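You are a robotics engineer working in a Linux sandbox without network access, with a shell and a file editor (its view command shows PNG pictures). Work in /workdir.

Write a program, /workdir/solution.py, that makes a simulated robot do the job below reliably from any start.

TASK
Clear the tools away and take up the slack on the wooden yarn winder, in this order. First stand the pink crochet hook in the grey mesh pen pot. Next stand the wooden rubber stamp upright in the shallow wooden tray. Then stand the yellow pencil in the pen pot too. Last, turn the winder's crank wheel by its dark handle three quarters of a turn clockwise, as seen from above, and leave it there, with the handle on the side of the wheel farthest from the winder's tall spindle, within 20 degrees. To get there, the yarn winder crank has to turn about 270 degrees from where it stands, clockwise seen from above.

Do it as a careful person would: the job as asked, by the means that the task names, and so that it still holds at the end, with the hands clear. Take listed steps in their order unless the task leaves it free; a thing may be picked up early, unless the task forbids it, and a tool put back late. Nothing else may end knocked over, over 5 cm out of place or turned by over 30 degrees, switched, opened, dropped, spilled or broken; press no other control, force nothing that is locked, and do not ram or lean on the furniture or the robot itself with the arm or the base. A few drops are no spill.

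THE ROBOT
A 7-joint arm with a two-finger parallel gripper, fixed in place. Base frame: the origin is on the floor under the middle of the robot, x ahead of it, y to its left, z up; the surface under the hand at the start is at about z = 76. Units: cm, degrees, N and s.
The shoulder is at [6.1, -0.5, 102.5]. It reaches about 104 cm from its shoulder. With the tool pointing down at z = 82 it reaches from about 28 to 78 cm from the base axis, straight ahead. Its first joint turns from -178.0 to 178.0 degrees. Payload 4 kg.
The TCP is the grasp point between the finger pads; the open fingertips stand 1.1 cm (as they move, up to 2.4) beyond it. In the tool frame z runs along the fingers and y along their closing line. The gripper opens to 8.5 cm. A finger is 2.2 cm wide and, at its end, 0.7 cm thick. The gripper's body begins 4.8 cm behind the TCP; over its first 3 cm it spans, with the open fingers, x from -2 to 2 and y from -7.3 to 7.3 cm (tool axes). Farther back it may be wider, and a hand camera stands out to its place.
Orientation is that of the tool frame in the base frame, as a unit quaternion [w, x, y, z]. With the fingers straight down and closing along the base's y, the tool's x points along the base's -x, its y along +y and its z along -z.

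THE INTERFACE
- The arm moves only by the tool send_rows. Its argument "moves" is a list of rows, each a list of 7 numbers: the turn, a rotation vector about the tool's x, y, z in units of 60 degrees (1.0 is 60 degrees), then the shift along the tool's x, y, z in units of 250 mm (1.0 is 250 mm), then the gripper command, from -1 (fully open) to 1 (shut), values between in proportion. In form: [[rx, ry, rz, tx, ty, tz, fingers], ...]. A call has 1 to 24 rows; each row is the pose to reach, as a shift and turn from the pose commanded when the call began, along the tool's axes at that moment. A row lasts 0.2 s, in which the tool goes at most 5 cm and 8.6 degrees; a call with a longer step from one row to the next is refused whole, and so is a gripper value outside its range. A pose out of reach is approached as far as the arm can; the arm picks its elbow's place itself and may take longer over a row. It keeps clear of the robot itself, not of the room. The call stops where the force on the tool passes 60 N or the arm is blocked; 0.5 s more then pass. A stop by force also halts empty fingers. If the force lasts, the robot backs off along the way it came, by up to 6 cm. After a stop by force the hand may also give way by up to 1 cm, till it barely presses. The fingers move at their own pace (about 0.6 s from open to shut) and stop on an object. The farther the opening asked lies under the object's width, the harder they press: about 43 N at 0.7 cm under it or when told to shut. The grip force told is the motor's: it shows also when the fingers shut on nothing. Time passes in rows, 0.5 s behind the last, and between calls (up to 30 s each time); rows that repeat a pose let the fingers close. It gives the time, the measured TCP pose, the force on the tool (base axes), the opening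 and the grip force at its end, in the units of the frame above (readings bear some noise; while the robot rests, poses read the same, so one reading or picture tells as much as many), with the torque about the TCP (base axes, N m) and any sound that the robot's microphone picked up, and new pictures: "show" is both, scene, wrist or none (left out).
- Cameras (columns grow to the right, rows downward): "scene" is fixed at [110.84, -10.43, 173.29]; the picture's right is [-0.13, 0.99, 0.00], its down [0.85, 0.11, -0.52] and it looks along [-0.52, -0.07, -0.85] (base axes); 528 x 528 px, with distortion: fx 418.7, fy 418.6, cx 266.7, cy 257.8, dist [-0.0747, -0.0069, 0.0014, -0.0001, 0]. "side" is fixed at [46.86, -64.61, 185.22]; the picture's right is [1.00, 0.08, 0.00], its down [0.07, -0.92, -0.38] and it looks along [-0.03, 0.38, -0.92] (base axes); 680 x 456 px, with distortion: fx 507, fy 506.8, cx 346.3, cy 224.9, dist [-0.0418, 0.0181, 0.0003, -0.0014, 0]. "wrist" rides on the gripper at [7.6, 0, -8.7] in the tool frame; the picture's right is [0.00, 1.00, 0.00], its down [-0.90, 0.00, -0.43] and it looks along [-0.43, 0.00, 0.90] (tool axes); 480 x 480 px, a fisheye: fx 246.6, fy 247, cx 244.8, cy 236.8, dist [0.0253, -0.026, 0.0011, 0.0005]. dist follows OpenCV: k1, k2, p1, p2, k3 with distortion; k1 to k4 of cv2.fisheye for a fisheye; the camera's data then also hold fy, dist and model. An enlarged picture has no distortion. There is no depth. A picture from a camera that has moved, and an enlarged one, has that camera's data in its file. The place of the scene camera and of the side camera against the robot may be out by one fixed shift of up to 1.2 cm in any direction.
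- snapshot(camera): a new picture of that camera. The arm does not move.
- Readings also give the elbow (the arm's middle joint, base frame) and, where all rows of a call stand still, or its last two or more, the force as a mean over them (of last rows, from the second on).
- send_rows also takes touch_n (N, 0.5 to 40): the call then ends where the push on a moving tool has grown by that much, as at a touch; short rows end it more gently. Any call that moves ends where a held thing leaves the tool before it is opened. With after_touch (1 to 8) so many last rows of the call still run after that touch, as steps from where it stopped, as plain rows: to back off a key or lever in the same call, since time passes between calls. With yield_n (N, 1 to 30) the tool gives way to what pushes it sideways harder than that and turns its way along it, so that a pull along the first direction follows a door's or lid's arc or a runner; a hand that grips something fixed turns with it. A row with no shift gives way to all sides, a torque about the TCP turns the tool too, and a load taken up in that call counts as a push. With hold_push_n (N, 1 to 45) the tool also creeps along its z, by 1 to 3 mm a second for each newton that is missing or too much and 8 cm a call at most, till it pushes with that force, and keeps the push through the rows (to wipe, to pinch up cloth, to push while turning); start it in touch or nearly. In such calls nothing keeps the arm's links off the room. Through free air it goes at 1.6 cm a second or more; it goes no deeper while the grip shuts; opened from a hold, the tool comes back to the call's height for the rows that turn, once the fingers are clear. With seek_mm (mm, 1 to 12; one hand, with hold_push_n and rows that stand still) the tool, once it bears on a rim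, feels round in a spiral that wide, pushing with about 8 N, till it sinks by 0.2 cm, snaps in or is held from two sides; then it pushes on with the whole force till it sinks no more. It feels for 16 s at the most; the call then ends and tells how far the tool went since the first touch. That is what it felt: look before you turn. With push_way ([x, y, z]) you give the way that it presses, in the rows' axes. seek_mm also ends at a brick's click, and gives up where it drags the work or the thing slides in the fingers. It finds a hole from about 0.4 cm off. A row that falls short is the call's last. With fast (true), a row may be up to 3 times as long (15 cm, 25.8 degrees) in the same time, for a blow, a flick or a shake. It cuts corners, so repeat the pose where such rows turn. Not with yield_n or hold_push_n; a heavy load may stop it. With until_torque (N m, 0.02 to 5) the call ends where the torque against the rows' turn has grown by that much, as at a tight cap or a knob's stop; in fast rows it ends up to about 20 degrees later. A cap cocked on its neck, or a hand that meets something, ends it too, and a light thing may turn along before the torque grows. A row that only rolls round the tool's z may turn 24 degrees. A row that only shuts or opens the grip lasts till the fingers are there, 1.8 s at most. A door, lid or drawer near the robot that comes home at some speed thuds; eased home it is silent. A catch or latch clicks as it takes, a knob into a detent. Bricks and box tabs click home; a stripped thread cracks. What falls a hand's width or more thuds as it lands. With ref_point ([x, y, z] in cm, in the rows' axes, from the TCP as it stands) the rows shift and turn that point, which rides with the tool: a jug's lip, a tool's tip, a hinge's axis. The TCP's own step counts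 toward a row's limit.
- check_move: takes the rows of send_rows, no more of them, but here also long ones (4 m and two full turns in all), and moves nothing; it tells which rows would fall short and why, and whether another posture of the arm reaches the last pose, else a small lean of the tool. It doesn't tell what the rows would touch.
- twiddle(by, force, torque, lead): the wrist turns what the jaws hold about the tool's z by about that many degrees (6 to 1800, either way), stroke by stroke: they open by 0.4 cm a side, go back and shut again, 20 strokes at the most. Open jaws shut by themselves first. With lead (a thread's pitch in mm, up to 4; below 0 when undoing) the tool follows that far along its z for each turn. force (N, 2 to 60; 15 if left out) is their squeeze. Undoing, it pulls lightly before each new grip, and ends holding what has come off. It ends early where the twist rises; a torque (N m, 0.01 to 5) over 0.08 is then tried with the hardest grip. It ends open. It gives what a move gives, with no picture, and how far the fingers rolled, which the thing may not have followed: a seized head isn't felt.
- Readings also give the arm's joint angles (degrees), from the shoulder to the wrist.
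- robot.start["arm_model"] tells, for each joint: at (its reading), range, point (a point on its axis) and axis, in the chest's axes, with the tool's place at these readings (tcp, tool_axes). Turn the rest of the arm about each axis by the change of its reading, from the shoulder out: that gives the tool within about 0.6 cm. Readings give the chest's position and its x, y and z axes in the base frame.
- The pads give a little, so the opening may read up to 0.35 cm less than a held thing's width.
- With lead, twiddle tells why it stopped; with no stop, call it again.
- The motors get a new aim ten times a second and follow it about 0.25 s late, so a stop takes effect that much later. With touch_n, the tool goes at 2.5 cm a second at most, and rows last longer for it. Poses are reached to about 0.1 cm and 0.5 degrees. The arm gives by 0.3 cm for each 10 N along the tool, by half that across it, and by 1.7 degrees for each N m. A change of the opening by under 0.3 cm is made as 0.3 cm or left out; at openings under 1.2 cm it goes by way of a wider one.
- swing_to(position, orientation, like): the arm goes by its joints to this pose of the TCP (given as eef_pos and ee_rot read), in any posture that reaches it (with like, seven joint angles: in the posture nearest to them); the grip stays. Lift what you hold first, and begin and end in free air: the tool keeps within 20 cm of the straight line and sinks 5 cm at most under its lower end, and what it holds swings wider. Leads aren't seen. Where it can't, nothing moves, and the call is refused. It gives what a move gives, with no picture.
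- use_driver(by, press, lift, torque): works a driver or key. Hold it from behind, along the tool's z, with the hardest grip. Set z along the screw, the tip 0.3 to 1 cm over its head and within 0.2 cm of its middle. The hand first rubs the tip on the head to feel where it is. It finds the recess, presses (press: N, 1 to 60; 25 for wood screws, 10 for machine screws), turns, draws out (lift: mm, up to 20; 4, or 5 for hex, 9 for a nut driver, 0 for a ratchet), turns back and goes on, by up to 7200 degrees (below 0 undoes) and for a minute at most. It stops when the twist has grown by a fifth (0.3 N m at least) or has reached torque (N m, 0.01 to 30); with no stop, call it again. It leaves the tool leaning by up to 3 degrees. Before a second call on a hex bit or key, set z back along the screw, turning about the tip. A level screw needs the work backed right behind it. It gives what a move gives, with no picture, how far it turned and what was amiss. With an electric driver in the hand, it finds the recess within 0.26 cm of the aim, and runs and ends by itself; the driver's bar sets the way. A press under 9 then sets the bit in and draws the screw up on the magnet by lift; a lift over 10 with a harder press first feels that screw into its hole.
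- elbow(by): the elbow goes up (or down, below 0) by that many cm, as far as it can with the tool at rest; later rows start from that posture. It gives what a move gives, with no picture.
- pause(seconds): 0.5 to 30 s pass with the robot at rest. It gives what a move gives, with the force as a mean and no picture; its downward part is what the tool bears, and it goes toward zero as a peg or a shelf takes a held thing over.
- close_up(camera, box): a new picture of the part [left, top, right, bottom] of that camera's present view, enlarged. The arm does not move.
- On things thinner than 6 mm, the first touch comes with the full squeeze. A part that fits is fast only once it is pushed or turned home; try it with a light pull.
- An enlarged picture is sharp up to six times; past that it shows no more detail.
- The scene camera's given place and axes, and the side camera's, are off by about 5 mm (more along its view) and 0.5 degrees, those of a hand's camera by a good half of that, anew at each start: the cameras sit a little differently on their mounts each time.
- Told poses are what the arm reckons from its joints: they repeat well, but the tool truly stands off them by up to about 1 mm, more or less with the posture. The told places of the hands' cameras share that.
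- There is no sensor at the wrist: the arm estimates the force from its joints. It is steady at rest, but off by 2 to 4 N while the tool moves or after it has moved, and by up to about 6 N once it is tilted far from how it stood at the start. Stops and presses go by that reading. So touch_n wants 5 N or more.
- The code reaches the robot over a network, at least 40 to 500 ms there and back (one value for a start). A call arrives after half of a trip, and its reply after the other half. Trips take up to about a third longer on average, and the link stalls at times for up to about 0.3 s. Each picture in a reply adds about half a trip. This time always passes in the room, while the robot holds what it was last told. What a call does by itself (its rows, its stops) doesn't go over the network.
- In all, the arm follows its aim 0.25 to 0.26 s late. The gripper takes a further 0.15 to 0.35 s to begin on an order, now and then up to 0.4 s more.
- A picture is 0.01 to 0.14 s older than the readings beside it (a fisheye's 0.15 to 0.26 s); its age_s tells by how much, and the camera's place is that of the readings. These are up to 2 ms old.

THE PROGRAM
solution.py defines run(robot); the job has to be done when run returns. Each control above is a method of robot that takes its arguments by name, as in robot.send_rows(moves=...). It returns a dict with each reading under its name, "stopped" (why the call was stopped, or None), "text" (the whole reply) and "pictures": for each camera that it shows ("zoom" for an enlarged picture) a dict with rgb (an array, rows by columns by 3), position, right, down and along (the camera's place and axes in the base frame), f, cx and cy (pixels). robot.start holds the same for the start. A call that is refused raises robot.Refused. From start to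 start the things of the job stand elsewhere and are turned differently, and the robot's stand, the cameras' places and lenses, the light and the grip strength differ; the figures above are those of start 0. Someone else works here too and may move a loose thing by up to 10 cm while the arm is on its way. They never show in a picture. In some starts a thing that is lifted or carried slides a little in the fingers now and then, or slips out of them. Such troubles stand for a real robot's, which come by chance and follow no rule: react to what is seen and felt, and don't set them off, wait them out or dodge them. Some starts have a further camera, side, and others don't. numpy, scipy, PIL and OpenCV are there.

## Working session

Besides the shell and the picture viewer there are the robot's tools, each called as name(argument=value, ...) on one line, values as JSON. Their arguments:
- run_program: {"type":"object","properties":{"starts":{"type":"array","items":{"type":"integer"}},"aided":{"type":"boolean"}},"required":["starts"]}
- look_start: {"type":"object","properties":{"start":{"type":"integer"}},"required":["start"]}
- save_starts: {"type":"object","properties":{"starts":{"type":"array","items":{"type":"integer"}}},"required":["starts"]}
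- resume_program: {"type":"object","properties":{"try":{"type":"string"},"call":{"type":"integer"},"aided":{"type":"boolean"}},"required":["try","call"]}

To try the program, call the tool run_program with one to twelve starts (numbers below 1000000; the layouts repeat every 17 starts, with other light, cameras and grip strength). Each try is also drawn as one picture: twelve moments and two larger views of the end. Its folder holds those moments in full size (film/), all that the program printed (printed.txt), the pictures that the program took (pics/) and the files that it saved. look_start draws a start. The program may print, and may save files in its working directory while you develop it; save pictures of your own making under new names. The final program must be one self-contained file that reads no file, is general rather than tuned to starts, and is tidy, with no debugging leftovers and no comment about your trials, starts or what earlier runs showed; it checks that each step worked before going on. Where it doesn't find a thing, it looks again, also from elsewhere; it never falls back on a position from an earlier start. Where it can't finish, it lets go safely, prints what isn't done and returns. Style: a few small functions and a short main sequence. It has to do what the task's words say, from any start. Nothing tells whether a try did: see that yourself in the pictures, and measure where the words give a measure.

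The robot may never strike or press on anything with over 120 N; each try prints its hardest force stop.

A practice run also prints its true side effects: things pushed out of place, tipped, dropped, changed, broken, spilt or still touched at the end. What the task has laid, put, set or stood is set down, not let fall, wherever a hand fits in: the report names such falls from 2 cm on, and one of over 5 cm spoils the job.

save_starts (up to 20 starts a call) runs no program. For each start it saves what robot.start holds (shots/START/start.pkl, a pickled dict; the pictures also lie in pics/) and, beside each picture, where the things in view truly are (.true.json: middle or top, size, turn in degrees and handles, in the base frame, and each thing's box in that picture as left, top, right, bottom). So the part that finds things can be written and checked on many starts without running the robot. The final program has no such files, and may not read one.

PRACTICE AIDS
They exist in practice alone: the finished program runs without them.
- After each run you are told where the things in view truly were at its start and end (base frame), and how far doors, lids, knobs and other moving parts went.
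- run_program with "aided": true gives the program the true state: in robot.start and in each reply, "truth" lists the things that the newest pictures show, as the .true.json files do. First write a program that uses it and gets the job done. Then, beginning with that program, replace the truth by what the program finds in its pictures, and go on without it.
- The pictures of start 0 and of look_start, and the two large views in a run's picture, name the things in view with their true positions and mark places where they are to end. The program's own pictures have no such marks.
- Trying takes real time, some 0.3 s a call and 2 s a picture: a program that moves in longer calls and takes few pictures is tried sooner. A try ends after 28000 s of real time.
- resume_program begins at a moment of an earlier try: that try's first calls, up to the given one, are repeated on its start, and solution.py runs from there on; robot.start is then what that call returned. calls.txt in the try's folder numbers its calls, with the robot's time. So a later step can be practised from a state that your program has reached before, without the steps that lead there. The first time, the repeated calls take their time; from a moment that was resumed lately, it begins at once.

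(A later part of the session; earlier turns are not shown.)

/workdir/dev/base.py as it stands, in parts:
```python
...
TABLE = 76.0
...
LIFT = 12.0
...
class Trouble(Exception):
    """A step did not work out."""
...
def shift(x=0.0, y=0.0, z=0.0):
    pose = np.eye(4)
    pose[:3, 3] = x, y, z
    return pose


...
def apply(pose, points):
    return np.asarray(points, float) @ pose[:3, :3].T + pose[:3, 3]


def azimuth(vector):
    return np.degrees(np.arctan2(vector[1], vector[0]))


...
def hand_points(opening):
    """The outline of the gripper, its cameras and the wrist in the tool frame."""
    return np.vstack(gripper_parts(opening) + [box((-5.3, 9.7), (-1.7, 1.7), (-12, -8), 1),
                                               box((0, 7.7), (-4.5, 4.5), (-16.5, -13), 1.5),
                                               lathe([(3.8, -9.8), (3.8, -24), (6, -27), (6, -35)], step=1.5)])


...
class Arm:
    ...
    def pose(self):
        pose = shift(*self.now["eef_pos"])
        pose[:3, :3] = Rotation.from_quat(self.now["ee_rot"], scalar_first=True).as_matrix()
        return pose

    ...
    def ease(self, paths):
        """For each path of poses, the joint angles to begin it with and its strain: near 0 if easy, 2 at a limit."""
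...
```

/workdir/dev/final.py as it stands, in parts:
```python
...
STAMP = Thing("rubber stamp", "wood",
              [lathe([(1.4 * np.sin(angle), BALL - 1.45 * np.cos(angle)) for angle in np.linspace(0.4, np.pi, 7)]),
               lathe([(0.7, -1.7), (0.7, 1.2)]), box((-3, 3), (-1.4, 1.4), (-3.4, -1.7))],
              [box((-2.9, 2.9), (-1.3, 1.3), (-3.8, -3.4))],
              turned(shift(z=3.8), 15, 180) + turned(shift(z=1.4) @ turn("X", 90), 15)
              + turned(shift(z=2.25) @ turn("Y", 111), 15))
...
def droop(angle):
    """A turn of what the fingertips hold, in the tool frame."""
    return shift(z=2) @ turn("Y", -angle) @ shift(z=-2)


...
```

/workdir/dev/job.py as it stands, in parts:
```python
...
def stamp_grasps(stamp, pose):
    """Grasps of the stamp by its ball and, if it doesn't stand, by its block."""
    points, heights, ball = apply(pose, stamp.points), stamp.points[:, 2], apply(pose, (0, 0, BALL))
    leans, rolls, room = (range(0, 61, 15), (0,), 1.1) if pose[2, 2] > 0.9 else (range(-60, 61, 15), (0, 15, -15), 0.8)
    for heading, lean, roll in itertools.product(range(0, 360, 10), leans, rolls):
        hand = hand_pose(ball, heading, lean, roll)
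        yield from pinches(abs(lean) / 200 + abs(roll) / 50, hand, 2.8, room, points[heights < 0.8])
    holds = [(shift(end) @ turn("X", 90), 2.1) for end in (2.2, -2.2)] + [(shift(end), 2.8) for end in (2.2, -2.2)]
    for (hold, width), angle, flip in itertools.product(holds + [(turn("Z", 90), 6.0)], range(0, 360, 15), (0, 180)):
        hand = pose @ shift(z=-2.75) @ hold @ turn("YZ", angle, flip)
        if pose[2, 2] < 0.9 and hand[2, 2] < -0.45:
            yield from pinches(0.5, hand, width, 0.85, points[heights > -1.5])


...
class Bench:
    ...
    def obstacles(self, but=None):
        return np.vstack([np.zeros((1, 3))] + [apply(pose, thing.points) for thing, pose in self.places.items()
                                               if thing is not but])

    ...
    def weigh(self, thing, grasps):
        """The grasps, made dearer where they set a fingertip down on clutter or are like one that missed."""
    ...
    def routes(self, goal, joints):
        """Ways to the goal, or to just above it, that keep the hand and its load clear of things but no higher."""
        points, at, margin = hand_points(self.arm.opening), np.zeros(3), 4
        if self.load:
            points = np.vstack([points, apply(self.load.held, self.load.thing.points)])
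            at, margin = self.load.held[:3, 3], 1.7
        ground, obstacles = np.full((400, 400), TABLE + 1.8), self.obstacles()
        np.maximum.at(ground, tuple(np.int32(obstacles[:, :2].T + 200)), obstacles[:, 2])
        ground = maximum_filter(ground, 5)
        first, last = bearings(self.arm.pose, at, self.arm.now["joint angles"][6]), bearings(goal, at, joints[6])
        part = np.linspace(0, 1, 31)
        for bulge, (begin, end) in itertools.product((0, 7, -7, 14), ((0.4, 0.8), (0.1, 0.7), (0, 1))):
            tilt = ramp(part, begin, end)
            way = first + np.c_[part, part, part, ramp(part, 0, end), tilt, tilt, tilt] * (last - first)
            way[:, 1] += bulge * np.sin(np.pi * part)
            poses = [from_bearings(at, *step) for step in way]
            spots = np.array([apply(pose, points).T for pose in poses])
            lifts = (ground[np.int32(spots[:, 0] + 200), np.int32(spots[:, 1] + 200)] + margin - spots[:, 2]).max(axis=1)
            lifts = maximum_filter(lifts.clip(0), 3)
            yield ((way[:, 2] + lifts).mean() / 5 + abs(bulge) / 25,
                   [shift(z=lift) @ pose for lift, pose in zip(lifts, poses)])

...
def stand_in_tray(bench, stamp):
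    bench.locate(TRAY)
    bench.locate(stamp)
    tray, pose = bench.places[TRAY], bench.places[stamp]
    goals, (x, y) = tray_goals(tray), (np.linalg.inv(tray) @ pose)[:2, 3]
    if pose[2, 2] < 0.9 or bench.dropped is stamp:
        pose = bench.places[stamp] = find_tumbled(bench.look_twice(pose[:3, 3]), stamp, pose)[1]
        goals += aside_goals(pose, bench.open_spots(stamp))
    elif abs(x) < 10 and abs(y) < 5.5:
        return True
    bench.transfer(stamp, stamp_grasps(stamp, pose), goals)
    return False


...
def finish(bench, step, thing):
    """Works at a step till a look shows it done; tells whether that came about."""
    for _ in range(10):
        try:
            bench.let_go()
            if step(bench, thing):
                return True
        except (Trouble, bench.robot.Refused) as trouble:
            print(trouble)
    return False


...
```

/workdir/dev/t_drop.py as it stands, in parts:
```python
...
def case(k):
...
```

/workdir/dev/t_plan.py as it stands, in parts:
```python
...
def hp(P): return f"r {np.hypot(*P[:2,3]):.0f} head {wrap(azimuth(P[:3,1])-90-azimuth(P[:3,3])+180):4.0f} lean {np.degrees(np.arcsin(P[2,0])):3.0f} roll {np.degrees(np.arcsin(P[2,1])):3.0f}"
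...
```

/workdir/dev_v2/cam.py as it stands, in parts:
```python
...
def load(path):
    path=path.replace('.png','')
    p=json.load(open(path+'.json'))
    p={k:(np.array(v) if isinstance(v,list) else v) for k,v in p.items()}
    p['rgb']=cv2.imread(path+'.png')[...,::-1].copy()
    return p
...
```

```bash
cd /workdir && python3 dev/summ.py 015_start1235 015_start1338 015_start1544 015_start926 | sed 's/crank [-0-9.]* //g'; awk '/search rubber stamp/{c++} c>=2' runs/015_start1235/log.txt | grep -v "snapshot\|inhand.*XX" | head -110 | cut -c1-200
```

```text
== runs/015_start1235
19:grip 0.6 36.0N 22:hand[ 0.1  0.2 -0. ] 81 [87.5, 102.6] 30:MOVED crochet hook [37.0, 18.6, 83.8] -> [35.8 20. 83.2] -56.0 69 DOWN
 52:grip 2.81 37.7N 52:MOVED rubber stamp [70.2, 3.8, 79.9] -> [70.1 4.1 80. ] 53.0 4 53:grip 0.0 27.6N 53:STOP z87.7 stopped in row 14: the held thing left the tool; the commanded pose is 53:hand[-7.3  1.7  5.5] 90 [76.0, 78.8] note the rubber stamp slipped out 71:grip 2.83 37.7N 72:hand[-0.2  0.1  0.2] 67 [80.6, 89.3] 73:grip 0.0 30.9N 73:STOP z87.0 stopped in row 12: the held thing left the tool; the commanded pose is 73:hand[4.5 7.  7.6] 110 [74.5, 82.9] note the rubber stamp slipped out 79:see rubber stamp 0.36 err[-0.63  1.3 ] 82:see rubber stamp 0.39 err[0.13 0.39] 94:grip 6.07 37.3N 95:hand[-0.2 -0.2  0.4] 102 [78.0, 84.6] 98:MOVED rubber stamp [64.9, 24.4, 78.2] -> [65.8 25.3 77.4] 83.0 90 DOWN
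 117:grip 2.83 38.0N 118:hand[-0.   0.1  0.1] 61 [79.3, 87.9] 120:grip 0.0 28.4N 120:STOP z84.7 stopped in row 4: the held thing left the tool; the commanded pose is  120:hand[ 5.2  2.1 -0.6] 90 [76.4, 79.2] note the rubber stamp slipped out 138:grip 2.11 37.7N 138:MOVED rubber stamp [44.4, 59.0, 77.8] -> [44.4 59.3 78. ] -145.0 87 138:MOVED wooden tray_top [46.5, 55.0, 76.3] -> [46.2 55.8 76.3] -109.0 None 139:hand[-0.4  0.1  2.6] 88 [75.9, 82.5] 140:hand[-0.4  0.1  2.2] 87 [76.2, 82.6] note the rubber stamp met something on its way down 142:MOVED wooden tray_top [46.2, 55.8, 76.3] -> [37.1 63.6 76.3] -122.0 None 145:MOVED rubber stamp [44.5, 59.5, 79.7] -> [45.5 59.4 79.2] -142.0 51 DOWN
 166:grip 2.83 37.9N 167:hand[-0.4  0.2  0.4] 5 [78.7, 86.9] DOWN
 193:grip 0.72 37.3N 196:hand[-0.4  0.1 -0.1] 34 [79.8, 85.6] 205:MOVED pencil [38.3, 17.4, 84.5] -> [38. 17. 83.5] 103.0 58 DOWN
 221:grip 1.87 19.1N 232:grip 1.87 18.5N 243:grip 1.92 19.8N note Done.
== runs/015_start1338
19:grip 0.59 39.8N 22:hand[-0.2  0.3 -0. ] 46 [79.3, 88.8] 31:MOVED crochet hook [41.8, 41.3, 83.6] -> [42. 41.3 82.8] 122.0 55 DOWN
 52:grip 2.84 41.8N 53:hand[ 0.1  0.  -0.1] 3 [79.2, 87.1] 54:grip 0.0 30.4N 54:STOP z86.6 stopped in row 13: the held thing left the tool; the commanded pose is 54:hand[-8.   3.1  1.9] 90 [76.4, 79.2] note the rubber stamp slipped out 60:see rubber stamp 0.49 err[-0.27  0.1 ] note the rubber stamp is not where it was  73:see rubber stamp 0.47 err[-0.29  0.17] 85:grip 6.05 41.5N 86:hand[-0.   0.1 -0.3] 90 [79.9, 82.8] DOWN
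 106:grip 2.84 41.7N 107:hand[-0.3  0.   0.2] 61 [80.4, 89.0] DOWN
 133:grip 0.73 41.0N 136:hand[-0.2  0.2 -0.1] 70 [88.0, 104.5] 144:MOVED pencil [43.4, 38.7, 84.5] -> [43.4 38.9 83.5] 157.0 55 DOWN
 161:grip 1.87 17.6N 172:grip 1.85 17.4N 173:grip 1.91 21.8N 183:grip 1.91 17.9N note Done.
== runs/015_start1544
17:grip 0.6 42.0N 20:hand[-0.2  0.1  0. ] 72 [87.6, 102.3] 28:MOVED crochet hook [75.9, -11.6, 83.6] -> [ 76.4 -11.6 82.8] -63.0 55 DOWN
 52:grip 2.12 43.8N 53:hand[ 0.  -0.   0.3] 92 [79.0, 82.3] DOWN
 73:grip 2.83 43.7N 74:hand[-0.1  0.1 -0. ] 2 [79.8, 87.6] DOWN
 82:see rubber stamp 0.46 err[0.11 0.21] 99:grip 0.75 43.7N 102:grip 0.0 35.3N 102:STOP z82.5 stopped in row 4: the held thing left the tool; the commanded pose is  102:hand[ 0.5 -6.5  4.5] 18 [75.9, 76.9] note the pencil slipped out 121:grip 0.68 43.7N 124:hand[0.4 0.  0.2] 71 [87.3, 103.8] 132:MOVED pencil [74.9, -12.2, 84.5] -> [ 75.6 -12.5 83.7] -57.0 59 DOWN
 149:grip 1.85 17.8N 150:grip 1.85 21.8N 160:grip 1.92 17.7N 171:grip 1.89 17.9N 172:grip 1.92 22.1N note Done.
== runs/015_start926
2:3 swing_to REFUSED it found no way there; nothing moved 21:grip 0.6 21.4N 24:hand[0.7 0.1 0.5] 36 [80.4, 86.8] 33:hand[1.  0.1 0. ] 66 [76.5, 90.7] 33:MOVED pot_top [48.8, -6.7, 76.4] -> [48.7 -5.9 76.4] 54.0 None 34:MOVED crochet hook [48.7, -7.7, 83.6] -> [48.6 -8. 83.2] 97.0 65 DOWN
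 56:grip 2.72 23.2N 56:MOVED rubber stamp [68.5, -34.8, 79.9] -> [ 68.8 -34.4 80. ] 150.0 1 57:hand[ 0.5 -0.2 -0.2] 3 [79.6, 87.4] DOWN
 65:see rubber stamp 0.44 err[-0.28 -0.03] 71:see pencil 0.40 err[ 0.23 -0.39] 78:MOVED pencil [44.2, -13.6, 76.4] -> [ 43.6 -16.2 76.4] -57.0 0 79:MOVED pencil [43.6, -16.2, 76.4] -> [ 41.8 -23. 76.4] -59.0 36 81:grip 0.0 18.7N note the fingers did not close on the pencil 101:grip 0.68 22.5N 104:hand[0.6 0.2 0.4] 18 [79.3, 85.1] 112:MOVED pot_top [48.7, -5.9, 76.4] -> [48.5 -6.2 76.4] 54.0 None 113:MOVED pencil [48.3, -3.9, 84.6] -> [48.4 -4.4 83.6] 68.0 55 DOWN
 130:grip 1.84 18.3N 141:grip 1.93 18.1N 152:grip 1.84 18.0N 163:grip 1.88 18.6N note Done.
     search rubber stamp 0.75 [70.32  4.16 79.8 ] yaw 51 up 1.0 err [0.12 0.36] (6.6s)
     plan [70.09  4.12 83.02] head 7 lean 15 roll 0 w 2.8 cost 0.07 q [ 3. 39. -0. 70. -2. 56.  8.] -> [46.5  55.17 83.32] head 40 lean 15 roll 0 cost 0.00 q [ 49.  48.  -0.  52. -10.  69.  43.] (0.4s
46 send_ 106.4 [63.87, 3.04, 102.4] F [1.0, -0.1, -1.2] w 4.99 0.1 q [5, 31, 4, 70, -2, 70, 1]  
47 send_ 107.6 [70.12, 4.04, 95.06] F [2.6, -0.7, -1.1] w 4.99 0.0 q [3, 39, 1, 70, -3, 56, 9]  
     track rubber stamp 0.66 moved 0.1 err [0.05 0.36] (0.3s)
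50 send_ 110.4 [70.06, 4.16, 86.97] F [-1.0, -1.2, -1.5] w 4.99 0.1 q [3, 44, 1, 77, -4, 45, 10]  
51 send_ 112.6 [69.97, 4.09, 83.0] F [0.8, -1.4, -1.7] w 4.99 0.1 q [3, 47, 0, 79, -4, 39, 10]  
52 send_ 114.2 [70.0, 4.11, 83.02] F [1.1, -1.1, -0.9] w 2.81 37.7 q [3, 47, 1, 78, -4, 40, 10]  
      MOVED rubber stamp [70.2, 3.8, 79.9] -> [70.1  4.1 80. ] 53.0 4
53 send_ 117.7 [57.3, 43.12, 87.71] F [0.1, -0.5, -1.9] w 0.0 27.6 q [30, 50, -15, 65, 6, 54, 26] stopped in row 14: the held thing left the tool; the commanded pose is now the measured one 
      inhand rubber stamp [-7.28  1.7   5.47] 90 [76.0, 78.8]
     note the rubber stamp slipped out 
54 send_ 119.2 [57.3, 43.13, 87.7] F [-0.4, -0.3, -1.3] w 2.47 0.0 q [30, 50, -15, 65, 6, 54, 26]  
55 send_ 121.2 [57.23, 43.12, 99.69] F [1.1, -0.4, -2.7] w 2.47 0.1 q [30, 44, -16, 52, 5, 72, 26]  
56 send_ 122.8 [42.6, 50.63, 102.34] F [1.4, 0.7, -2.1] w 2.47 0.0 q [50, 38, -9, 57, 7, 75, -8]  
     search tray 0.76 [46.47 55.39 76.  ] yaw 71 up 1.0 err [-0.03  0.39] (2.2s)
59 send_ 128.0 [52.48, 39.64, 102.27] F [1.3, -0.3, -2.1] w 2.47 0.1 q [37, 36, -6, 61, 4, 73, -6]  
     search rubber stamp 0.61 [56.88 37.77 77.4 ] yaw -101 up 0.0 err [0.08 0.37] (7.7s)
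62 send_ 138.7 [50.61, 22.08, 102.32] F [1.5, -0.3, -1.9] w 2.47 0.0 q [24, 20, -3, 88, 2, 62, -4]  
     find_tumbled 0.58 [56.88 37.81 77.71] yaw -100 z [-0.98  0.18 -0.02] err [0.08 0.41] (12.1s)
     plan [53.97 38.46 78.78] head -55 lean 30 roll 0 w 2.8 cost 0.18 q [ 53.  42.  -0.  79.  36.  55. -93.] -> [45.38 55.67 83.06] head 109 lean -60 roll 10 cost 0.02 q [85. 60. 17. 59. 50. 72. 58.] 
65 send_ 154.5 [50.65, 22.1, 102.36] F [2.0, 0.0, -2.0] w 4.39 0.1 q [25, 20, -3, 87, 2, 63, -4]  
66 send_ 157.3 [53.84, 38.46, 90.73] F [0.8, -0.9, -4.1] w 4.39 0.1 q [62, 42, 18, 80, 21, 51, -82]  
     track rubber stamp 0.60 moved 0.2 err [0.22 0.25] (0.2s)
69 send_ 160.2 [54.22, 38.34, 82.76] F [-0.1, 1.3, -2.3] w 4.39 0.1 q [63, 49, 19, 83, 22, 41, -87]  
70 send_ 162.3 [54.06, 38.31, 78.76] F [1.1, 1.1, -3.0] w 4.39 0.0 q [64, 53, 20, 84, 22, 37, -90]  
71 send_ 163.7 [54.05, 38.31, 78.76] F [0.8, 1.0, -2.7] w 2.83 37.7 q [64, 53, 20, 84, 22, 37, -90]  
72 send_ 167.1 [50.33, 45.13, 86.96] F [1.1, 0.7, -0.5] w 2.83 37.7 q [71, 52, 10, 78, 48, 56, -28]  
      inhand rubber stamp [-0.16  0.09  0.19] 67 [80.6, 89.3]
73 send_ 170.2 [46.13, 54.35, 87.01] F [-1.0, 2.4, -2.4] w 0.0 30.9 q [78, 63, 2, 64, 62, 72, 36] stopped in row 12: the held thing left the tool; the commanded pose is now the measured one 
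      inhand rubber stamp [4.53 7.   7.59] 110 [74.5, 82.9]
     note the rubber stamp slipped out 
74 send_ 171.6 [46.15, 54.36, 87.05] F [-1.0, 2.8, -2.7] w 2.47 0.0 q [78, 63, 2, 64, 62, 72, 36]  
75 send_ 173.5 [46.2, 54.34, 99.07] F [1.3, 1.2, -1.0] w 2.47 0.0 q [77, 54, 1, 60, 60, 79, 48]  
76 send_ 177.6 [42.46, 50.68, 102.27] F [-0.6, 0.7, -2.0] w 2.47 0.0 q [51, 38, -8, 57, 7, 75, -8]  
     search tray 0.69 [46.54 55.37 76.  ] yaw 71 up 1.0 err [0.04 0.37] (2.4s)
79 send_ 182.0 [43.13, 49.85, 102.27] F [0.8, -0.7, -2.2] w 2.47 0.0 q [50, 38, -8, 58, 6, 74, -8]  
     search rubber stamp 0.36 [54.17 62.2  79.8 ] yaw 14 up 1.0 err [-0.63  1.3 ] (9.9s)
82 send_ 194.1 [47.23, 54.27, 100.88] F [1.8, 2.3, -1.4] w 2.47 0.1 q [50, 40, -7, 60, 8, 61, -9]  
     search rubber stamp 0.39 [54.93 61.29 77.4 ] yaw 176 up 0.0 err [0.13 0.39] (4.1s)
85 send_ 200.8 [53.46, 41.9, 102.41] F [-0.3, 0.2, -1.9] w 2.47 0.1 q [39, 39, -6, 55, 4, 76, -6]  
     find_tumbled 0.50 [54.7  61.23 78.98] yaw -174 z [ 0.18  0.94 -0.3 ] err [-0.1   0.33] (12.3s)
     plan [53.03 58.8  81.11] head 48 lean -6 roll 42 w 6.0 cost 0.77 q [67. 60. -0. 45. 44. 69. 11.] -> [67.14 22.51 81.11] head 168 lean -6 roll 42 cost 3.50 q [  20.   53.   38.   70.  -74.   82. -
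88 send_ 217.1 [53.48, 41.93, 102.35] F [-0.5, 0.5, -2.8] w 7.75 0.1 q [39, 40, -6, 55, 5, 76, -6]  
89 send_ 219.7 [53.05, 58.76, 93.07] F [-0.3, 0.3, -3.0] w 7.75 0.1 q [68, 60, 5, 44, 40, 68, 13]  
     track rubber stamp 0.44 moved 0.2 err [-0.28  0.26] (0.4s)
92 send_ 222.6 [52.86, 58.71, 85.07] F [0.3, 2.3, -0.2] w 7.75 0.1 q [69, 64, 6, 50, 42, 60, 6]  
93 send_ 224.8 [52.86, 58.78, 81.16] F [-0.8, 1.2, 0.3] w 7.75 0.2 q [69, 67, 7, 51, 42, 57, 3]  
94 send_ 226.7 [52.87, 58.82, 81.16] F [-0.5, 1.8, 1.8] w 6.07 37.3 q [69, 67, 7, 51, 42, 57, 3]  
95 send_ 231.7 [59.56, 43.77, 83.81] F [2.2, 3.1, -0.8] w 6.07 38.3 q [43, 49, 7, 76, -9, 34, -75]  
      inhand rubber stamp [-0.18 -0.15  0.43] 102 [78.0, 84.6]
96 send_ 236.5 [67.01, 22.46, 84.19] F [-0.2, 0.2, -2.2] w 6.07 38.1 q [6, 54, 8, 76, -60, 60, -143]  
      inhand rubber stamp [-0.15 -0.01  0.41] 110 [77.5, 85.8]
97 send_ 238.7 [67.0, 22.46, 80.77] F [0.2, -0.4, 2.5] w 6.07 37.2 q [5, 57, 7, 76, -61, 58, -140]  
      inhand rubber stamp [-0.16 -0.07  0.48] 110 [74.1, 82.4]
     lower 0.15 (0.0s)
98 send_ 240.4 [67.01, 22.45, 80.77] F [1.6, 0.4, -3.4] w 7.73 0.0 q [5, 57, 7, 76, -61, 58, -140]  
      MOVED rubber stamp [64.9, 24.4, 78.2] -> [65.8 25.3 77.4] 83.0 90
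99 send_ 242.2 [66.64, 20.47, 85.57] F [0.5, 1.6, -2.5] w 7.73 0.0 q [4, 52, 8, 77, -58, 62, -143]  
100 send_ 243.4 [66.74, 20.47, 93.96] F [2.0, 0.4, -2.5] w 7.73 0.1 q [5, 46, 10, 73, -55, 69, -152]  
     release set_down (0.0s)
101 send_ 247.4 [56.31, 38.07, 98.44] F [1.2, -1.4, -0.5] w 7.73 0.1 q [26, 38, -2, 68, -21, 63, -80]  
102 send_ 251.2 [42.41, 50.65, 102.24] F [1.0, 0.5, -4.2] w 7.73 0.1 q [47, 39, -17, 57, 13, 76, -11]  
     search tray 0.76 [46.5  55.38 76.  ] yaw 71 up 1.0 err [-0.    0.38] (1.8s)
105 send_ 256.8 [59.9, 21.76, 102.26] F [0.5, -0.8, -2.6] w 7.73 0.0 q [16, 32, -10, 69, 6, 70, -6]  
     search rubber stamp 0.60 [65.95 25.76 77.4 ] yaw -98 up 0.0 err [0.15 0.46] (4.7s)
108 send_ 264.1 [56.34, 11.41, 102.33] F [0.2, 0.0, -0.4] w 7.73 0.0 q [8, 22, -7, 84, 4, 64, -5]  
     find_tumbled 0.58 [65.95 25.76 77.54] yaw -98 z [-0.99  0.14 -0.06] err [0.15 0.46] (11.5s)
     plan [62.87 26.36 78.78] head -43 lean 30 roll 0 w 2.8 cost 0.27 q [ 24.  41. -22.  84.  53.  53. -91.] -> [45.07 55.6  83.15] head 114 lean -61 roll 12 cost 0.07 q [79. 56. -0. 68. 69. 75. 46.] 
111 send_ 279.4 [56.37, 11.42, 102.34] F [0.6, 0.0, -0.2] w 4.39 0.0 q [8, 23, -7, 84, 4, 64, -5]  
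112 send_ 281.2 [62.93, 26.33, 90.82] F [1.5, -0.2, -2.8] w 4.39 0.0 q [45, 40, 14, 84, 23, 42, -71]  
     track rubber stamp 0.63 moved 0.2 err [0.16 0.26] (0.2s)
115 send_ 284.2 [62.92, 26.16, 82.74] F [0.1, 0.8, -2.2] w 4.39 0.1 q [46, 47, 16, 89, 26, 31, -78]  
116 send_ 286.4 [62.84, 26.14, 78.75] F [0.5, 1.1, -2.6] w 4.39 0.1 q [47, 51, 18, 90, 26, 26, -80]  
117 send_ 288.3 [62.87, 26.18, 78.78] F [0.8, -0.4, -2.9] w 2.83 38.0 q [47, 51, 17, 90, 26, 26, -80]  
118 send_ 291.9 [57.61, 38.24, 86.05] F [-0.8, 0.5, -3.1] w 2.83 37.7 q [48, 46, -4, 84, 50, 44, -10]  
      inhand rubber stamp [-0.03  0.1   0.13] 61 [79.3, 87.9]
119 send_ 295.3 [44.92, 55.6, 86.55] F [1.3, 3.0, -2.5] w 2.81 37.9 q [78, 64, -3, 69, 74, 73, 36]  
      inhand rubber stamp [-0.01  0.08  0.03] 4 [79.5, 87.5]
120 send_ 296.4 [44.97, 55.57, 84.71] F [1.4, 0.8, -2.0] w 0.0 28.4 q [78, 65, -2, 69, 74, 72, 35] stopped in row 4: the held thing left the tool; the commanded pose is now the measured one 
      inhand rubber stamp [ 5.21  2.06 -0.58] 90 [76.4, 79.2]
     note the rubber stamp slipped out 
121 send_ 297.8 [44.97, 55.58, 84.73] F [1.5, 1.0, -1.9] w 2.47 0.1 q [78, 65, -2, 69, 74, 72, 35]  
122 send_ 299.8 [44.94, 55.5, 96.72] F [-0.5, 0.6, -0.5] w 2.47 0.1 q [77, 54, -4, 68, 72, 76, 46]  
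123 send_ 304.4 [42.58, 50.76, 102.34] F [0.7, 0.1, -3.7] w 2.47 0.2 q [48, 39, -15, 57, 12, 75, -10]  
     search tray 0.70 [46.47 55.47 76.  ] yaw 71 up 1.0 err [-0.03  0.47] (2.1s)
126 send_ 308.5 [42.4, 50.64, 102.32] F [1.2, 0.1, -4.3] w 2.47 0.0 q [48, 39, -15, 57, 11, 76, -11]  
     search rubber stamp 0.67 [44.3  59.37 77.4 ] yaw -145 up 0.0 err [-0.1   0.37] (9.1s)
129 send_ 320.0 [44.05, 41.45, 102.36] F [0.5, -1.1, -2.5] w 2.47 0.0 q [39, 29, -14, 74, 9, 68, -10]  
     find_tumbled 0.65 [44.33 59.31 78.11] yaw -145 z [-0.58  0.81  0.06] err [-0.07  0.31] (10.9s)
     plan [47.53 58.15 78.9 ] head -15 lean 15 roll -3 w 2.1 cost 0.65 q [ 55.  51.  -0.  53.   3.  60. -22.] -> [66.96 27.17 78.9 ] head 60 lean 15 roll -3 cost 3.44 q [ 17.  53.  -0.  50. -16.  74. 
132 send_ 336.4 [44.04, 41.48, 102.36] F [0.4, -1.0, -2.8] w 3.79 0.0 q [39, 30, -14, 73, 9, 68, -11]  
133 send_ 338.3 [47.59, 58.16, 90.91] F [1.7, 1.6, -0.9] w 3.79 0.1 q [52, 52, -9, 52, 11, 62, -26]  
     track rubber stamp 0.49 moved 0.1 err [-0.02  0.33] (0.3s)
136 send_ 341.1 [47.61, 58.18, 82.99] F [0.7, -1.0, 0.7] w 3.79 0.0 q [52, 56, -8, 59, 12, 50, -28]  
137 send_ 343.4 [47.53, 58.11, 78.98] F [0.0, -2.2, 0.7] w 3.79 0.5 q [52, 59, -8, 60, 12, 46, -27]  
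138 send_ 344.8 [47.71, 58.17, 79.06] F [0.2, -2.4, 2.1] w 2.11 37.7 q [52, 59, -8, 60, 12, 46, -27]  
      MOVED rubber stamp [44.4, 59.0, 77.8] -> [44.4 59.3 78. ] -145.0 87
      MOVED wooden tray_top [46.5, 55.0, 76.3] -> [46.2 55.8 76.3] -109.0 None
139 send_ 348.2 [67.01, 27.44, 82.77] F [0.9, 2.8, 10.1] w 2.09 37.7 q [5, 61, -32, 56, 15, 63, 54]  
      inhand rubber stamp [-0.36  0.12  2.58] 88 [75.9, 82.5]
140 send_ 349.3 [67.06, 27.56, 82.61] F [2.2, -0.9, -2.0] w 2.11 38.1 q [5, 61, -32, 56, 15, 62, 54] stopped in row 3: the force on the tool changed by as much as was asked; the commanded pose now lie
      inhand rubber stamp [-0.4   0.06  2.18] 87 [76.2, 82.6]
141 send_ 350.4 [67.12, 27.49, 82.39] F [1.9, -0.9, -2.6] w 2.11 37.9 q [5, 62, -32, 56, 15, 62, 54] stopped in row 3: the force on the tool changed by as much as was asked; the commanded pose now lie
      inhand rubber stamp [-0.43  0.    2.15] 87 [76.0, 82.4]
     lower 3.79 (0.0s)
     note the rubber stamp met something on its way down 
142 send_ 353.2 [47.79, 58.24, 82.9] F [0.6, -0.9, -1.4] w 2.11 37.8 q [52, 57, -8, 58, 12, 51, -26]  
      inhand rubber stamp [-0.48  0.07  2.2 ] 87 [76.5, 82.9]
      MOVED wooden tray_top [46.2, 55.8, 76.3] -> [37.1 63.6 76.3] -122.0 None
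```

View /workdir/runs/015_start1235/film.png

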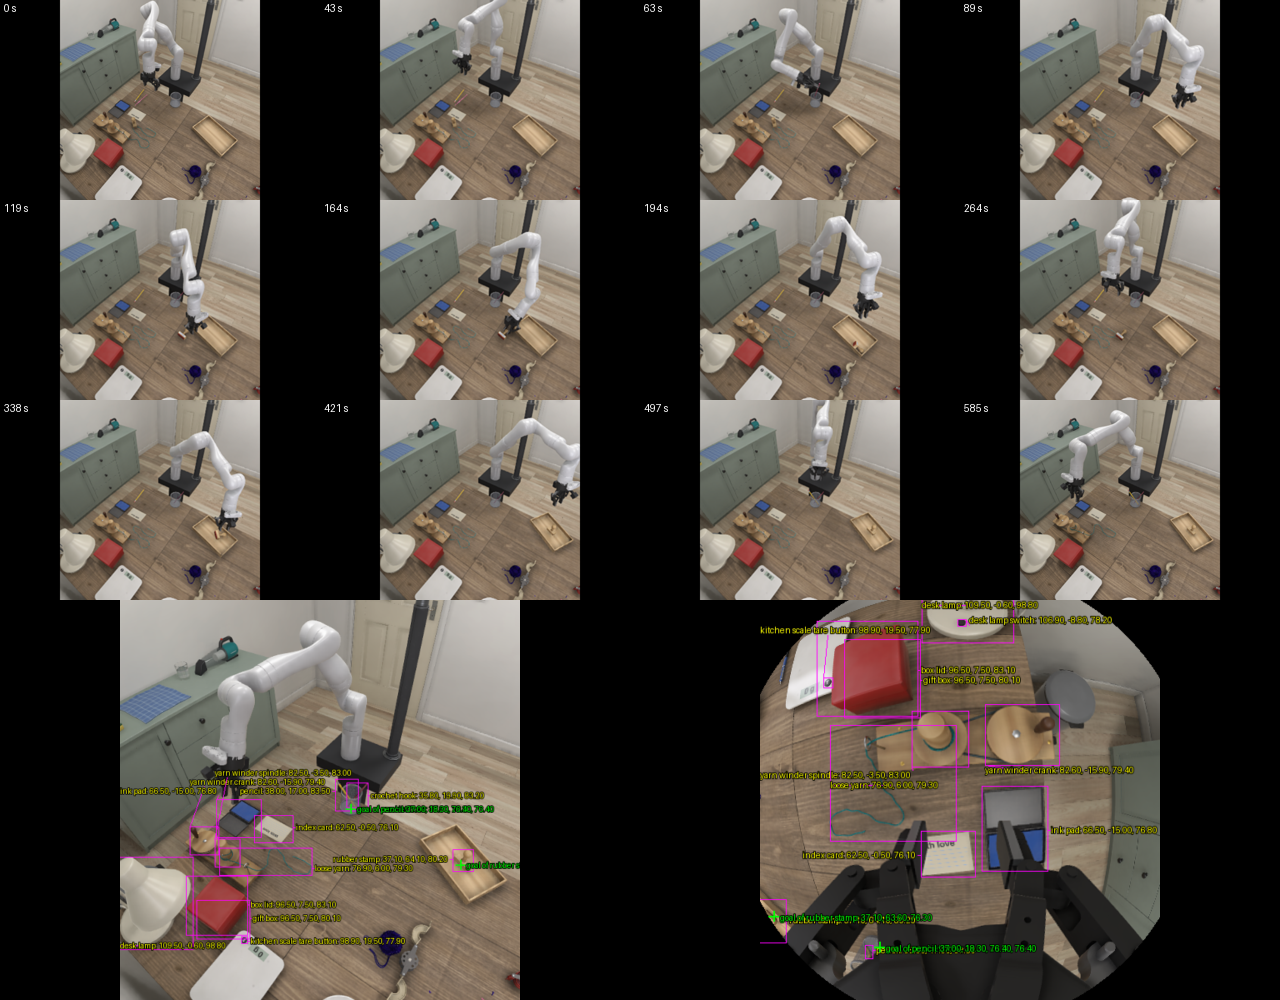

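```bash
cd /workdir && cat dev/t_drop.py dev/t_plan.py dev/truth.py dev/lib.py
```

```text
# random resting poses of a dropped stamp in and around the tray: is there a plan?
import sys; sys.path.insert(0,'dev')
from t_plan import *
def case(k):
    rng=np.random.default_rng(k); s=int(rng.integers(17)); b,T=bench_for(s); tray=b.places[TRAY]
    b.places[HOOK]=b.places[POT]@shift(-1,0,6.5)@turn('Y',55)
    walls=cKDTree(apply(tray,TRAY.points)); kind=['flat','end','lean','lean out','up'][k%5]
    while True:
        if kind.startswith('lean'):
            side=rng.choice([0,90,180,270]); half=13 if side%180==0 else 8.5; sgn=1 if kind=='lean' else -1
            P=tray@turn('Z',side)@shift(half-.4-sgn*1.0,rng.uniform(-4,4),3.2)@turn('Z',90*sgn+rng.uniform(-15,15))@turn('X',62); break
        rest={'flat':shift(z=1.4)@turn('X',90),'end':shift(z=2.25)@turn('Y',111),'up':shift(z=3.8)}[kind]
        P=tray@shift(rng.uniform(-16,16),rng.uniform(-12,12),.2)@turn('Z',rng.uniform(0,360))@rest
        if walls.query(apply(P,STAMP.points))[0].min()>.3: break
    b.places[STAMP]=P; loc=(np.linalg.inv(tray)@P)[:2,3]
    out=f'{k} s{s} {kind} {loc.round(0)} r{np.hypot(*P[:2,3]):.0f} ball {wrap(azimuth(P[:3,2])-azimuth(P[:3,3])):.0f}:'
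    for i in range(3):
        try:
            again,line=simulate(b,STAMP,stamp_grasps,None)
        except Trouble as e: return out+' FAIL'
        out+=' ['+re.sub(r' +',' ',line[7:line.index('| route')])+']'
        if not again: return out
        Q=b.places[STAMP]
        if kind.startswith('lean'): b.places[STAMP]=shift(*Q[:2,3],77.4)@turn('Z',azimuth(Q[:3,2])+90)@turn('X',90)
    return out+' LOOP'
import re
if __name__=='__main__':
    with Pool(2) as P:
        for l in P.imap(case,eval(sys.argv[1])): print(l,flush=True)
import sys,os,time; sys.path.insert(0,'dev')
from lib import *; from truth import *
from multiprocessing import Pool
cv2.setNumThreads(1)
np.set_printoptions(precision=2,suppress=True,linewidth=200)
class R: pass
def hp(P): return f"r {np.hypot(*P[:2,3]):.0f} head {wrap(azimuth(P[:3,1])-90-azimuth(P[:3,3])+180):4.0f} lean {np.degrees(np.arcsin(P[2,0])):3.0f} roll {np.degrees(np.arcsin(P[2,1])):3.0f}"
def bench_for(s):
    r=R(); r.start=start(s); b=Bench.__new__(Bench); b.robot=r; b.arm=Arm(r); b.places={}; b.missed=[]; b.load=None; b.cameras=['scene','side']
    T=truth(s); o,W=wframe(s)
    P=np.eye(4); P[:3,:3]=W; P[:3,3]=o
    b.places[WINDER]=P; b.places[GIFT]=P@shift(23,-14)
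    b.places[POT]=shift(*T['pot_top']['top'][:2],76)
    b.places[TRAY]=shift(*T['wooden tray_top']['top'][:2],76)@turn('Z',T['wooden tray_top']['yaw'])
    b.picture=r.start['pictures']['scene']
    for th,k in((HOOK,'crochet hook'),(PENCIL,'pencil'),(STAMP,'rubber stamp')):
        b.places[th]=shift(*T[k]['centre'])@turn('Z',T[k]['yaw'])
    if T['rubber stamp']['tilt']>45:
        p=search(r.start['pictures']['side'],STAMP,T['rubber stamp']['centre'],8,[(WINDER,P)])[1]; p[:2,3]=T['rubber stamp']['centre'][:2]; b.places[STAMP]=p
    return b,T
def simulate(b,th,gr,go):
    t=time.time()
    P=b.places[th]
    goals=pot_goals(th,b.places[POT]) if th is not STAMP else tray_goals(b.places[TRAY])+([] if P[2,2]>.9 else aside_goals(P,b.open_spots(th)))
    g,j,e,j2=b.plan(th,gr(th,P),goals)
    c1=next(b.rank([g],th))[0]; c0=g.cost; held=np.linalg.inv(g.pose)@b.places[th]; c2=next(b.rank([e],th,held))[0]
    b.load=Load(th,held,g.opening,P,j,None); b.places.pop(th)
    b.arm.now={**b.arm.now,'eef_pos':g.pose[:3,3],'ee_rot':Rotation.from_matrix(g.pose[:3,:3]).as_quat(scalar_first=True),'joint angles':j}; b.arm.opening=0
    t1=time.time(); costs,routes=zip(*b.routes(e.pose,j2)); st=b.arm.ease(np.array(routes))[1]; i=np.argmin(costs+st)
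    H=np.array([(p@held)[2,3]-76 for p in routes[i]])
    b.load=None; b.places[th]=e.pose@held
    back=shift(z=11)@e.pose@shift(z=-3)
    b.arm.now={**b.arm.now,'eef_pos':back[:3,3],'ee_rot':Rotation.from_matrix(back[:3,:3]).as_quat(scalar_first=True),'joint angles':j2}; b.arm.opening=3
    spot=b.middle(th)
    options = [Option(abs(lean - 10) / 100 + abs(yaw) / 200, hand_pose((*spot[:2], TABLE), azimuth(spot) + yaw, lean, at=(1.5, 0, 27)), 3) for yaw in (0, 30, -30) for lean in (0, 10, 20, 30, 40, 50)]
    _,o,j3=next(b.rank(options)); costs3,routes3=zip(*b.routes(o.pose,j3)); st3=b.arm.ease(np.array(routes3))[1]; st3=st3[np.argmin(costs3+st3)]
    return e.cost>=3, f'{th.name[-6:]:6s} {c0:.1f}/{c1:.1f} {hp(g.pose)} w{g.width} | {c2:.1f} {hp(e.pose)} | route {i} {st[i]:.1f} h {H[::5].round().astype(int)} back {st3:.1f}'
def one(s):
    b,T=bench_for(s); out=[]
    for th,gr,go in((HOOK,stick_grasps,pot_goals),(STAMP,stamp_grasps,tray_goals),(PENCIL,stick_grasps,pot_goals)):
        try:
            for k in range(3):
                again,line=simulate(b,th,gr,go); out.append(f'{s:2d} '+line)
                if not again: break
        except Trouble as e: out.append(f'{s} {e}')
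    return '\n'.join(out)
if __name__=='__main__':
    with Pool(2) as P:
        for l in P.imap(one,eval(sys.argv[1])): print(l,flush=True)
import json,pickle,glob
def truth(s):
    d={}
    for f in glob.glob(f'/workdir/shots/{s}/pics/*.true.json'):
        for t in json.load(open(f))['things']:
            k=t['name']+('' if 'top' not in t else '_top')
            d.setdefault(k,t)
    return d
def start(s): return pickle.load(open(f'/workdir/shots/{s}/start.pkl','rb'))
import numpy as np
def wframe(s):
    c=truth(s)['yarn winder crank']; p=np.array(c['pivot']); h=np.array(c['handles'][0])
    a=np.round((np.arctan2(*(h-p)[1::-1])-np.pi/2)/(np.pi/4))*np.pi/4
    return np.array([p[0],p[1],76.]),np.array([[np.cos(a),-np.sin(a),0],[np.sin(a),np.cos(a),0],[0,0,1]])
exec(open('/workdir/dev/base.py').read()+open('/workdir/dev/see.py').read()+open('/workdir/dev/job.py').read())
```

```bash
cd /workdir && python3 - <<'E'
p='dev/job.py'; s=open(p).read()
s=s.replace('''        """Ways to the goal, or to just above it, that keep the hand and its load clear of things but no higher."""
        points, at, margin = hand_points(self.arm.opening), np.zeros(3), 4
        if self.load:
            points = np.vstack([points, apply(self.load.held, self.load.thing.points)])
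            at, margin = self.load.held[:3, 3], 1.7
''','''        """Low ways to the goal, or to just above it, that are clear of things even if the load turns in the fingers."""
        points, at, margin = hand_points(self.arm.opening), np.zeros(3), 4
        if self.load:
            thing, held = self.load[:2]
            angles = np.linspace(-1, 1, 7) * (90 if thing is STAMP else 12)
            points = np.vstack([points] + [apply(droop(angle) @ held, thing.points[::3]) for angle in angles])
            at, margin = held[:3, 3], 1.5
''')
s=s.replace("for _ in range(10):","for _ in range(12):")
open(p,'w').write(s)
E
export OMP_NUM_THREADS=1; time python3 dev/t_plan.py "[0,3,7,11,14]" | cut -c1-170; time python3 dev/t_drop.py "range(100)" > /tmp/drop.txt; grep -c . /tmp/drop.txt; grep "FAIL\|LOOP" /tmp/drop.txt | cut -c1-200
```

```text
 0 t hook 0.0/0.7 r 56 head  165 lean  25 roll   0 w0.75 | 0.4 r 81 head -138 lean -45 roll   0 | route 1 0.3 h [ 6  8  9  9 11 19 19] back 0.0
 0  stamp 0.1/0.3 r 64 head  -50 lean  30 roll   0 w2.8 | 0.1 r 85 head  -28 lean  30 roll   0 | route 0 0.0 h [12 18 15  8 20 20  8] back 0.0
 0 pencil 0.5/0.7 r 59 head   53 lean  25 roll   0 w0.75 | 1.5 r 82 head -127 lean -55 roll   0 | route 6 0.0 h [ 7  7  8 10 12 20 25] back 0.0
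 3 t hook 0.0/0.4 r 42 head  152 lean  25 roll   0 w0.75 | 0.4 r 54 head -109 lean -45 roll   0 | route 2 0.1 h [ 6  7  7  8  9 18 19] back 0.0
 3  stamp 0.1/0.2 r 82 head  -26 lean  30 roll   0 w2.8 | 0.1 r 77 head  -47 lean  30 roll   0 | route 2 0.0 h [14  8  8  8  9  9  8] back 0.0
 3 pencil 0.3/2.7 r 36 head    7 lean  15 roll   0 w0.75 | 1.6 r 53 head -119 lean -65 roll   0 | route 0 1.5 h [ 7  7  7 15 19 25 25] back 0.1
 7 t hook 0.5/0.9 r 50 head  156 lean  25 roll   0 w0.75 | 0.4 r 73 head -132 lean -45 roll   0 | route 2 0.1 h [ 6  7  7  8  9 18 19] back 0.0
 7  stamp 0.2/0.3 r 76 head  -61 lean  45 roll   0 w2.8 | 0.1 r 91 head  -23 lean  45 roll   0 | route 2 0.0 h [12  8  8  9 10  9  8] back 0.1
 7 pencil 0.7/1.0 r 51 head   16 lean  15 roll   0 w0.75 | 1.6 r 73 head -121 lean -65 roll   0 | route 6 0.2 h [ 7  7  7  9 19 20 25] back 0.0
11 t hook 0.5/1.3 r 45 head    6 lean  15 roll   0 w0.75 | 0.7 r 41 head   92 lean -65 roll   0 | route 2 0.5 h [ 6  7  8  9 16 19 19] back 0.4
11  stamp 0.1/0.2 r 70 head   47 lean  15 roll   0 w2.8 | 0.1 r 72 head   34 lean  15 roll   0 | route 0 0.0 h [8 8 8 8 8 9 8] back 0.0
11 pencil 0.4/1.3 r 53 head -159 lean  35 roll   0 w0.75 | 1.4 r 42 head  -88 lean -35 roll   0 | route 0 0.4 h [ 7  7  7  9 14 26 26] back 0.1
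14 t hook 0.0/0.6 r 48 head  -40 lean  25 roll   0 w0.75 | 0.4 r 77 head -132 lean -45 roll   0 | route 0 0.4 h [ 6  6  7  9 15 19 19] back 0.0
14  stamp 0.9/1.0 r 75 head   16 lean  15 roll   0 w2.1 | 3.2 r 62 head  -63 lean  15 roll   0 | route 7 0.0 h [17  9  9  9  9  9  9] back 0.0
14  stamp 0.2/0.5 r 58 head -139 lean -30 roll   0 w2.8 | 0.1 r 86 head  -48 lean  59 roll   9 | route 0 0.2 h [10 10 10 10 10  8  7] back 0.0
14 pencil 0.2/0.5 r 47 head  141 lean  25 roll   0 w0.75 | 1.5 r 77 head -121 lean -55 roll   0 | route 2 0.1 h [ 7  7  7  8  9 19 25] back 0.1
100
10 s13 flat [-8. -3.] r84 ball 29: FAIL
20 s15 flat [ 10. -12.] r94 ball 90: FAIL
46 s8 end [ 14. -10.] r93 ball -118: [1.5/2.0 r 93 head -29 lean 28 roll -21 w2.1 | 4.1 r 63 head -120 lean 28 roll -21 ] [0.0/0.1 r 59 head -45 lean 0 roll 0 w2.8 | 4.1 r 59 head -45 lean 0 roll 0 ] 
51 s6 end [ 8. -2.] r91 ball 57: FAIL
62 s7 lean [-12.  -2.] r91 ball -92: FAIL
86 s16 end [-15.  11.] r91 ball -85: FAIL
real	0m14.339s
user	0m23.523s
sys	0m0.206s

real	2m14.002s
user	4m23.510s
sys	0m0.812s
```

```bash
cd /workdir && python3 - <<'E'
p='dev/job.py'; s=open(p).read()
s=s.replace('''            thing, held = self.load[:2]
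            angles = np.linspace(-1, 1, 7) * (90 if thing is STAMP else 12)
''','''            thing, held = self.load.thing, self.load.held
            angles = np.linspace(-1, 1, 7) * (90 if thing is STAMP and not upright(self.load.home) else 12)
''')
s=s.replace("if pose[2, 2] > 0.9 else","if upright(pose) else").replace("if pose[2, 2] < 0.9 and hand","if not upright(pose) and hand").replace("if pose[2, 2] < 0.9 or bench","if not upright(pose) or bench")
open(p,'w').write(s)
p='dev/base.py'; s=open(p).read()
s=s.replace('''def azimuth(vector):''','''def upright(pose):
    return pose[2, 2] > 0.9


def azimuth(vector):''')
open(p,'w').write(s)
E
cat > dev/t_why.py <<'E'
import sys; sys.path.insert(0,'dev')
import t_drop
from t_plan import *
def sim(b,th,gr,go):
    P=b.places[th]; G=list(b.weigh(th,gr(th,P)))
    paths=np.array([[shift(z=h)@o.pose for h in (LIFT,8,5,2.5,1,0)] for o in G]); j,st=b.arm.ease(paths)
    ob=cKDTree(b.obstacles(th)); rows=[]
    for o,s,p in zip(G,st,paths):
        if s<10:
            hand=hand_points(o.opening); low=apply(p[-1],hand)[:,2].min()-TABLE
            gap=ob.query(np.vstack([apply(q,hand) for q in p]),distance_upper_bound=4)[0].min()
            rows.append((o.cost+s+np.exp((.9-gap)/.35)+10*(low<-.1),o.cost,s,gap,low,hp(o.pose),o.width))
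    rows.sort(); print(len(G),len(rows))
    for r in rows[:4]: print('   ',np.round(r[:5],2),r[5:])
    raise Trouble()
t_drop.simulate=sim
for k in eval(sys.argv[1]): print(t_drop.case(k))
E
export OMP_NUM_THREADS=1; python3 dev/t_why.py "[10,20,51,62,86]"; python3 dev/t_plan.py "[0]" | cut -c1-170
```

```text
182 16
    [10.39  0.52  0.17  0.1   0.15] ('r 85 head   26 lean  30 roll   0', 2.8)
    [10.39  0.58  0.23  0.11  0.15] ('r 85 head   26 lean  45 roll   0', 2.8)
    [10.52  0.58  0.36  0.11  0.15] ('r 85 head -154 lean -45 roll   0', 2.8)
    [10.58  0.52  0.36  0.1   0.15] ('r 85 head -154 lean -30 roll   0', 2.8)
10 s13 flat [-8. -3.] r84 ball 29: FAIL
186 0
20 s15 flat [ 10. -12.] r94 ball 90: FAIL
166 0
51 s6 end [ 8. -2.] r91 ball 57: FAIL
542 0
62 s7 lean [-12.  -2.] r91 ball -92: FAIL
170 0
86 s16 end [-15.  11.] r91 ball -85: FAIL
 0 t hook 0.0/0.7 r 56 head  165 lean  25 roll   0 w0.75 | 0.4 r 81 head -138 lean -45 roll   0 | route 1 0.3 h [ 6  8  9  9 11 19 19] back 0.0
 0  stamp 0.1/0.3 r 64 head  -50 lean  30 roll   0 w2.8 | 0.1 r 85 head  -28 lean  30 roll   0 | route 2 0.0 h [ 9 18 15  8 20 20  8] back 0.0
 0 pencil 0.5/0.7 r 59 head   53 lean  25 roll   0 w0.75 | 1.5 r 82 head -127 lean -55 roll   0 | route 6 0.0 h [ 7  7  8 10 12 20 25] back 0.0
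```

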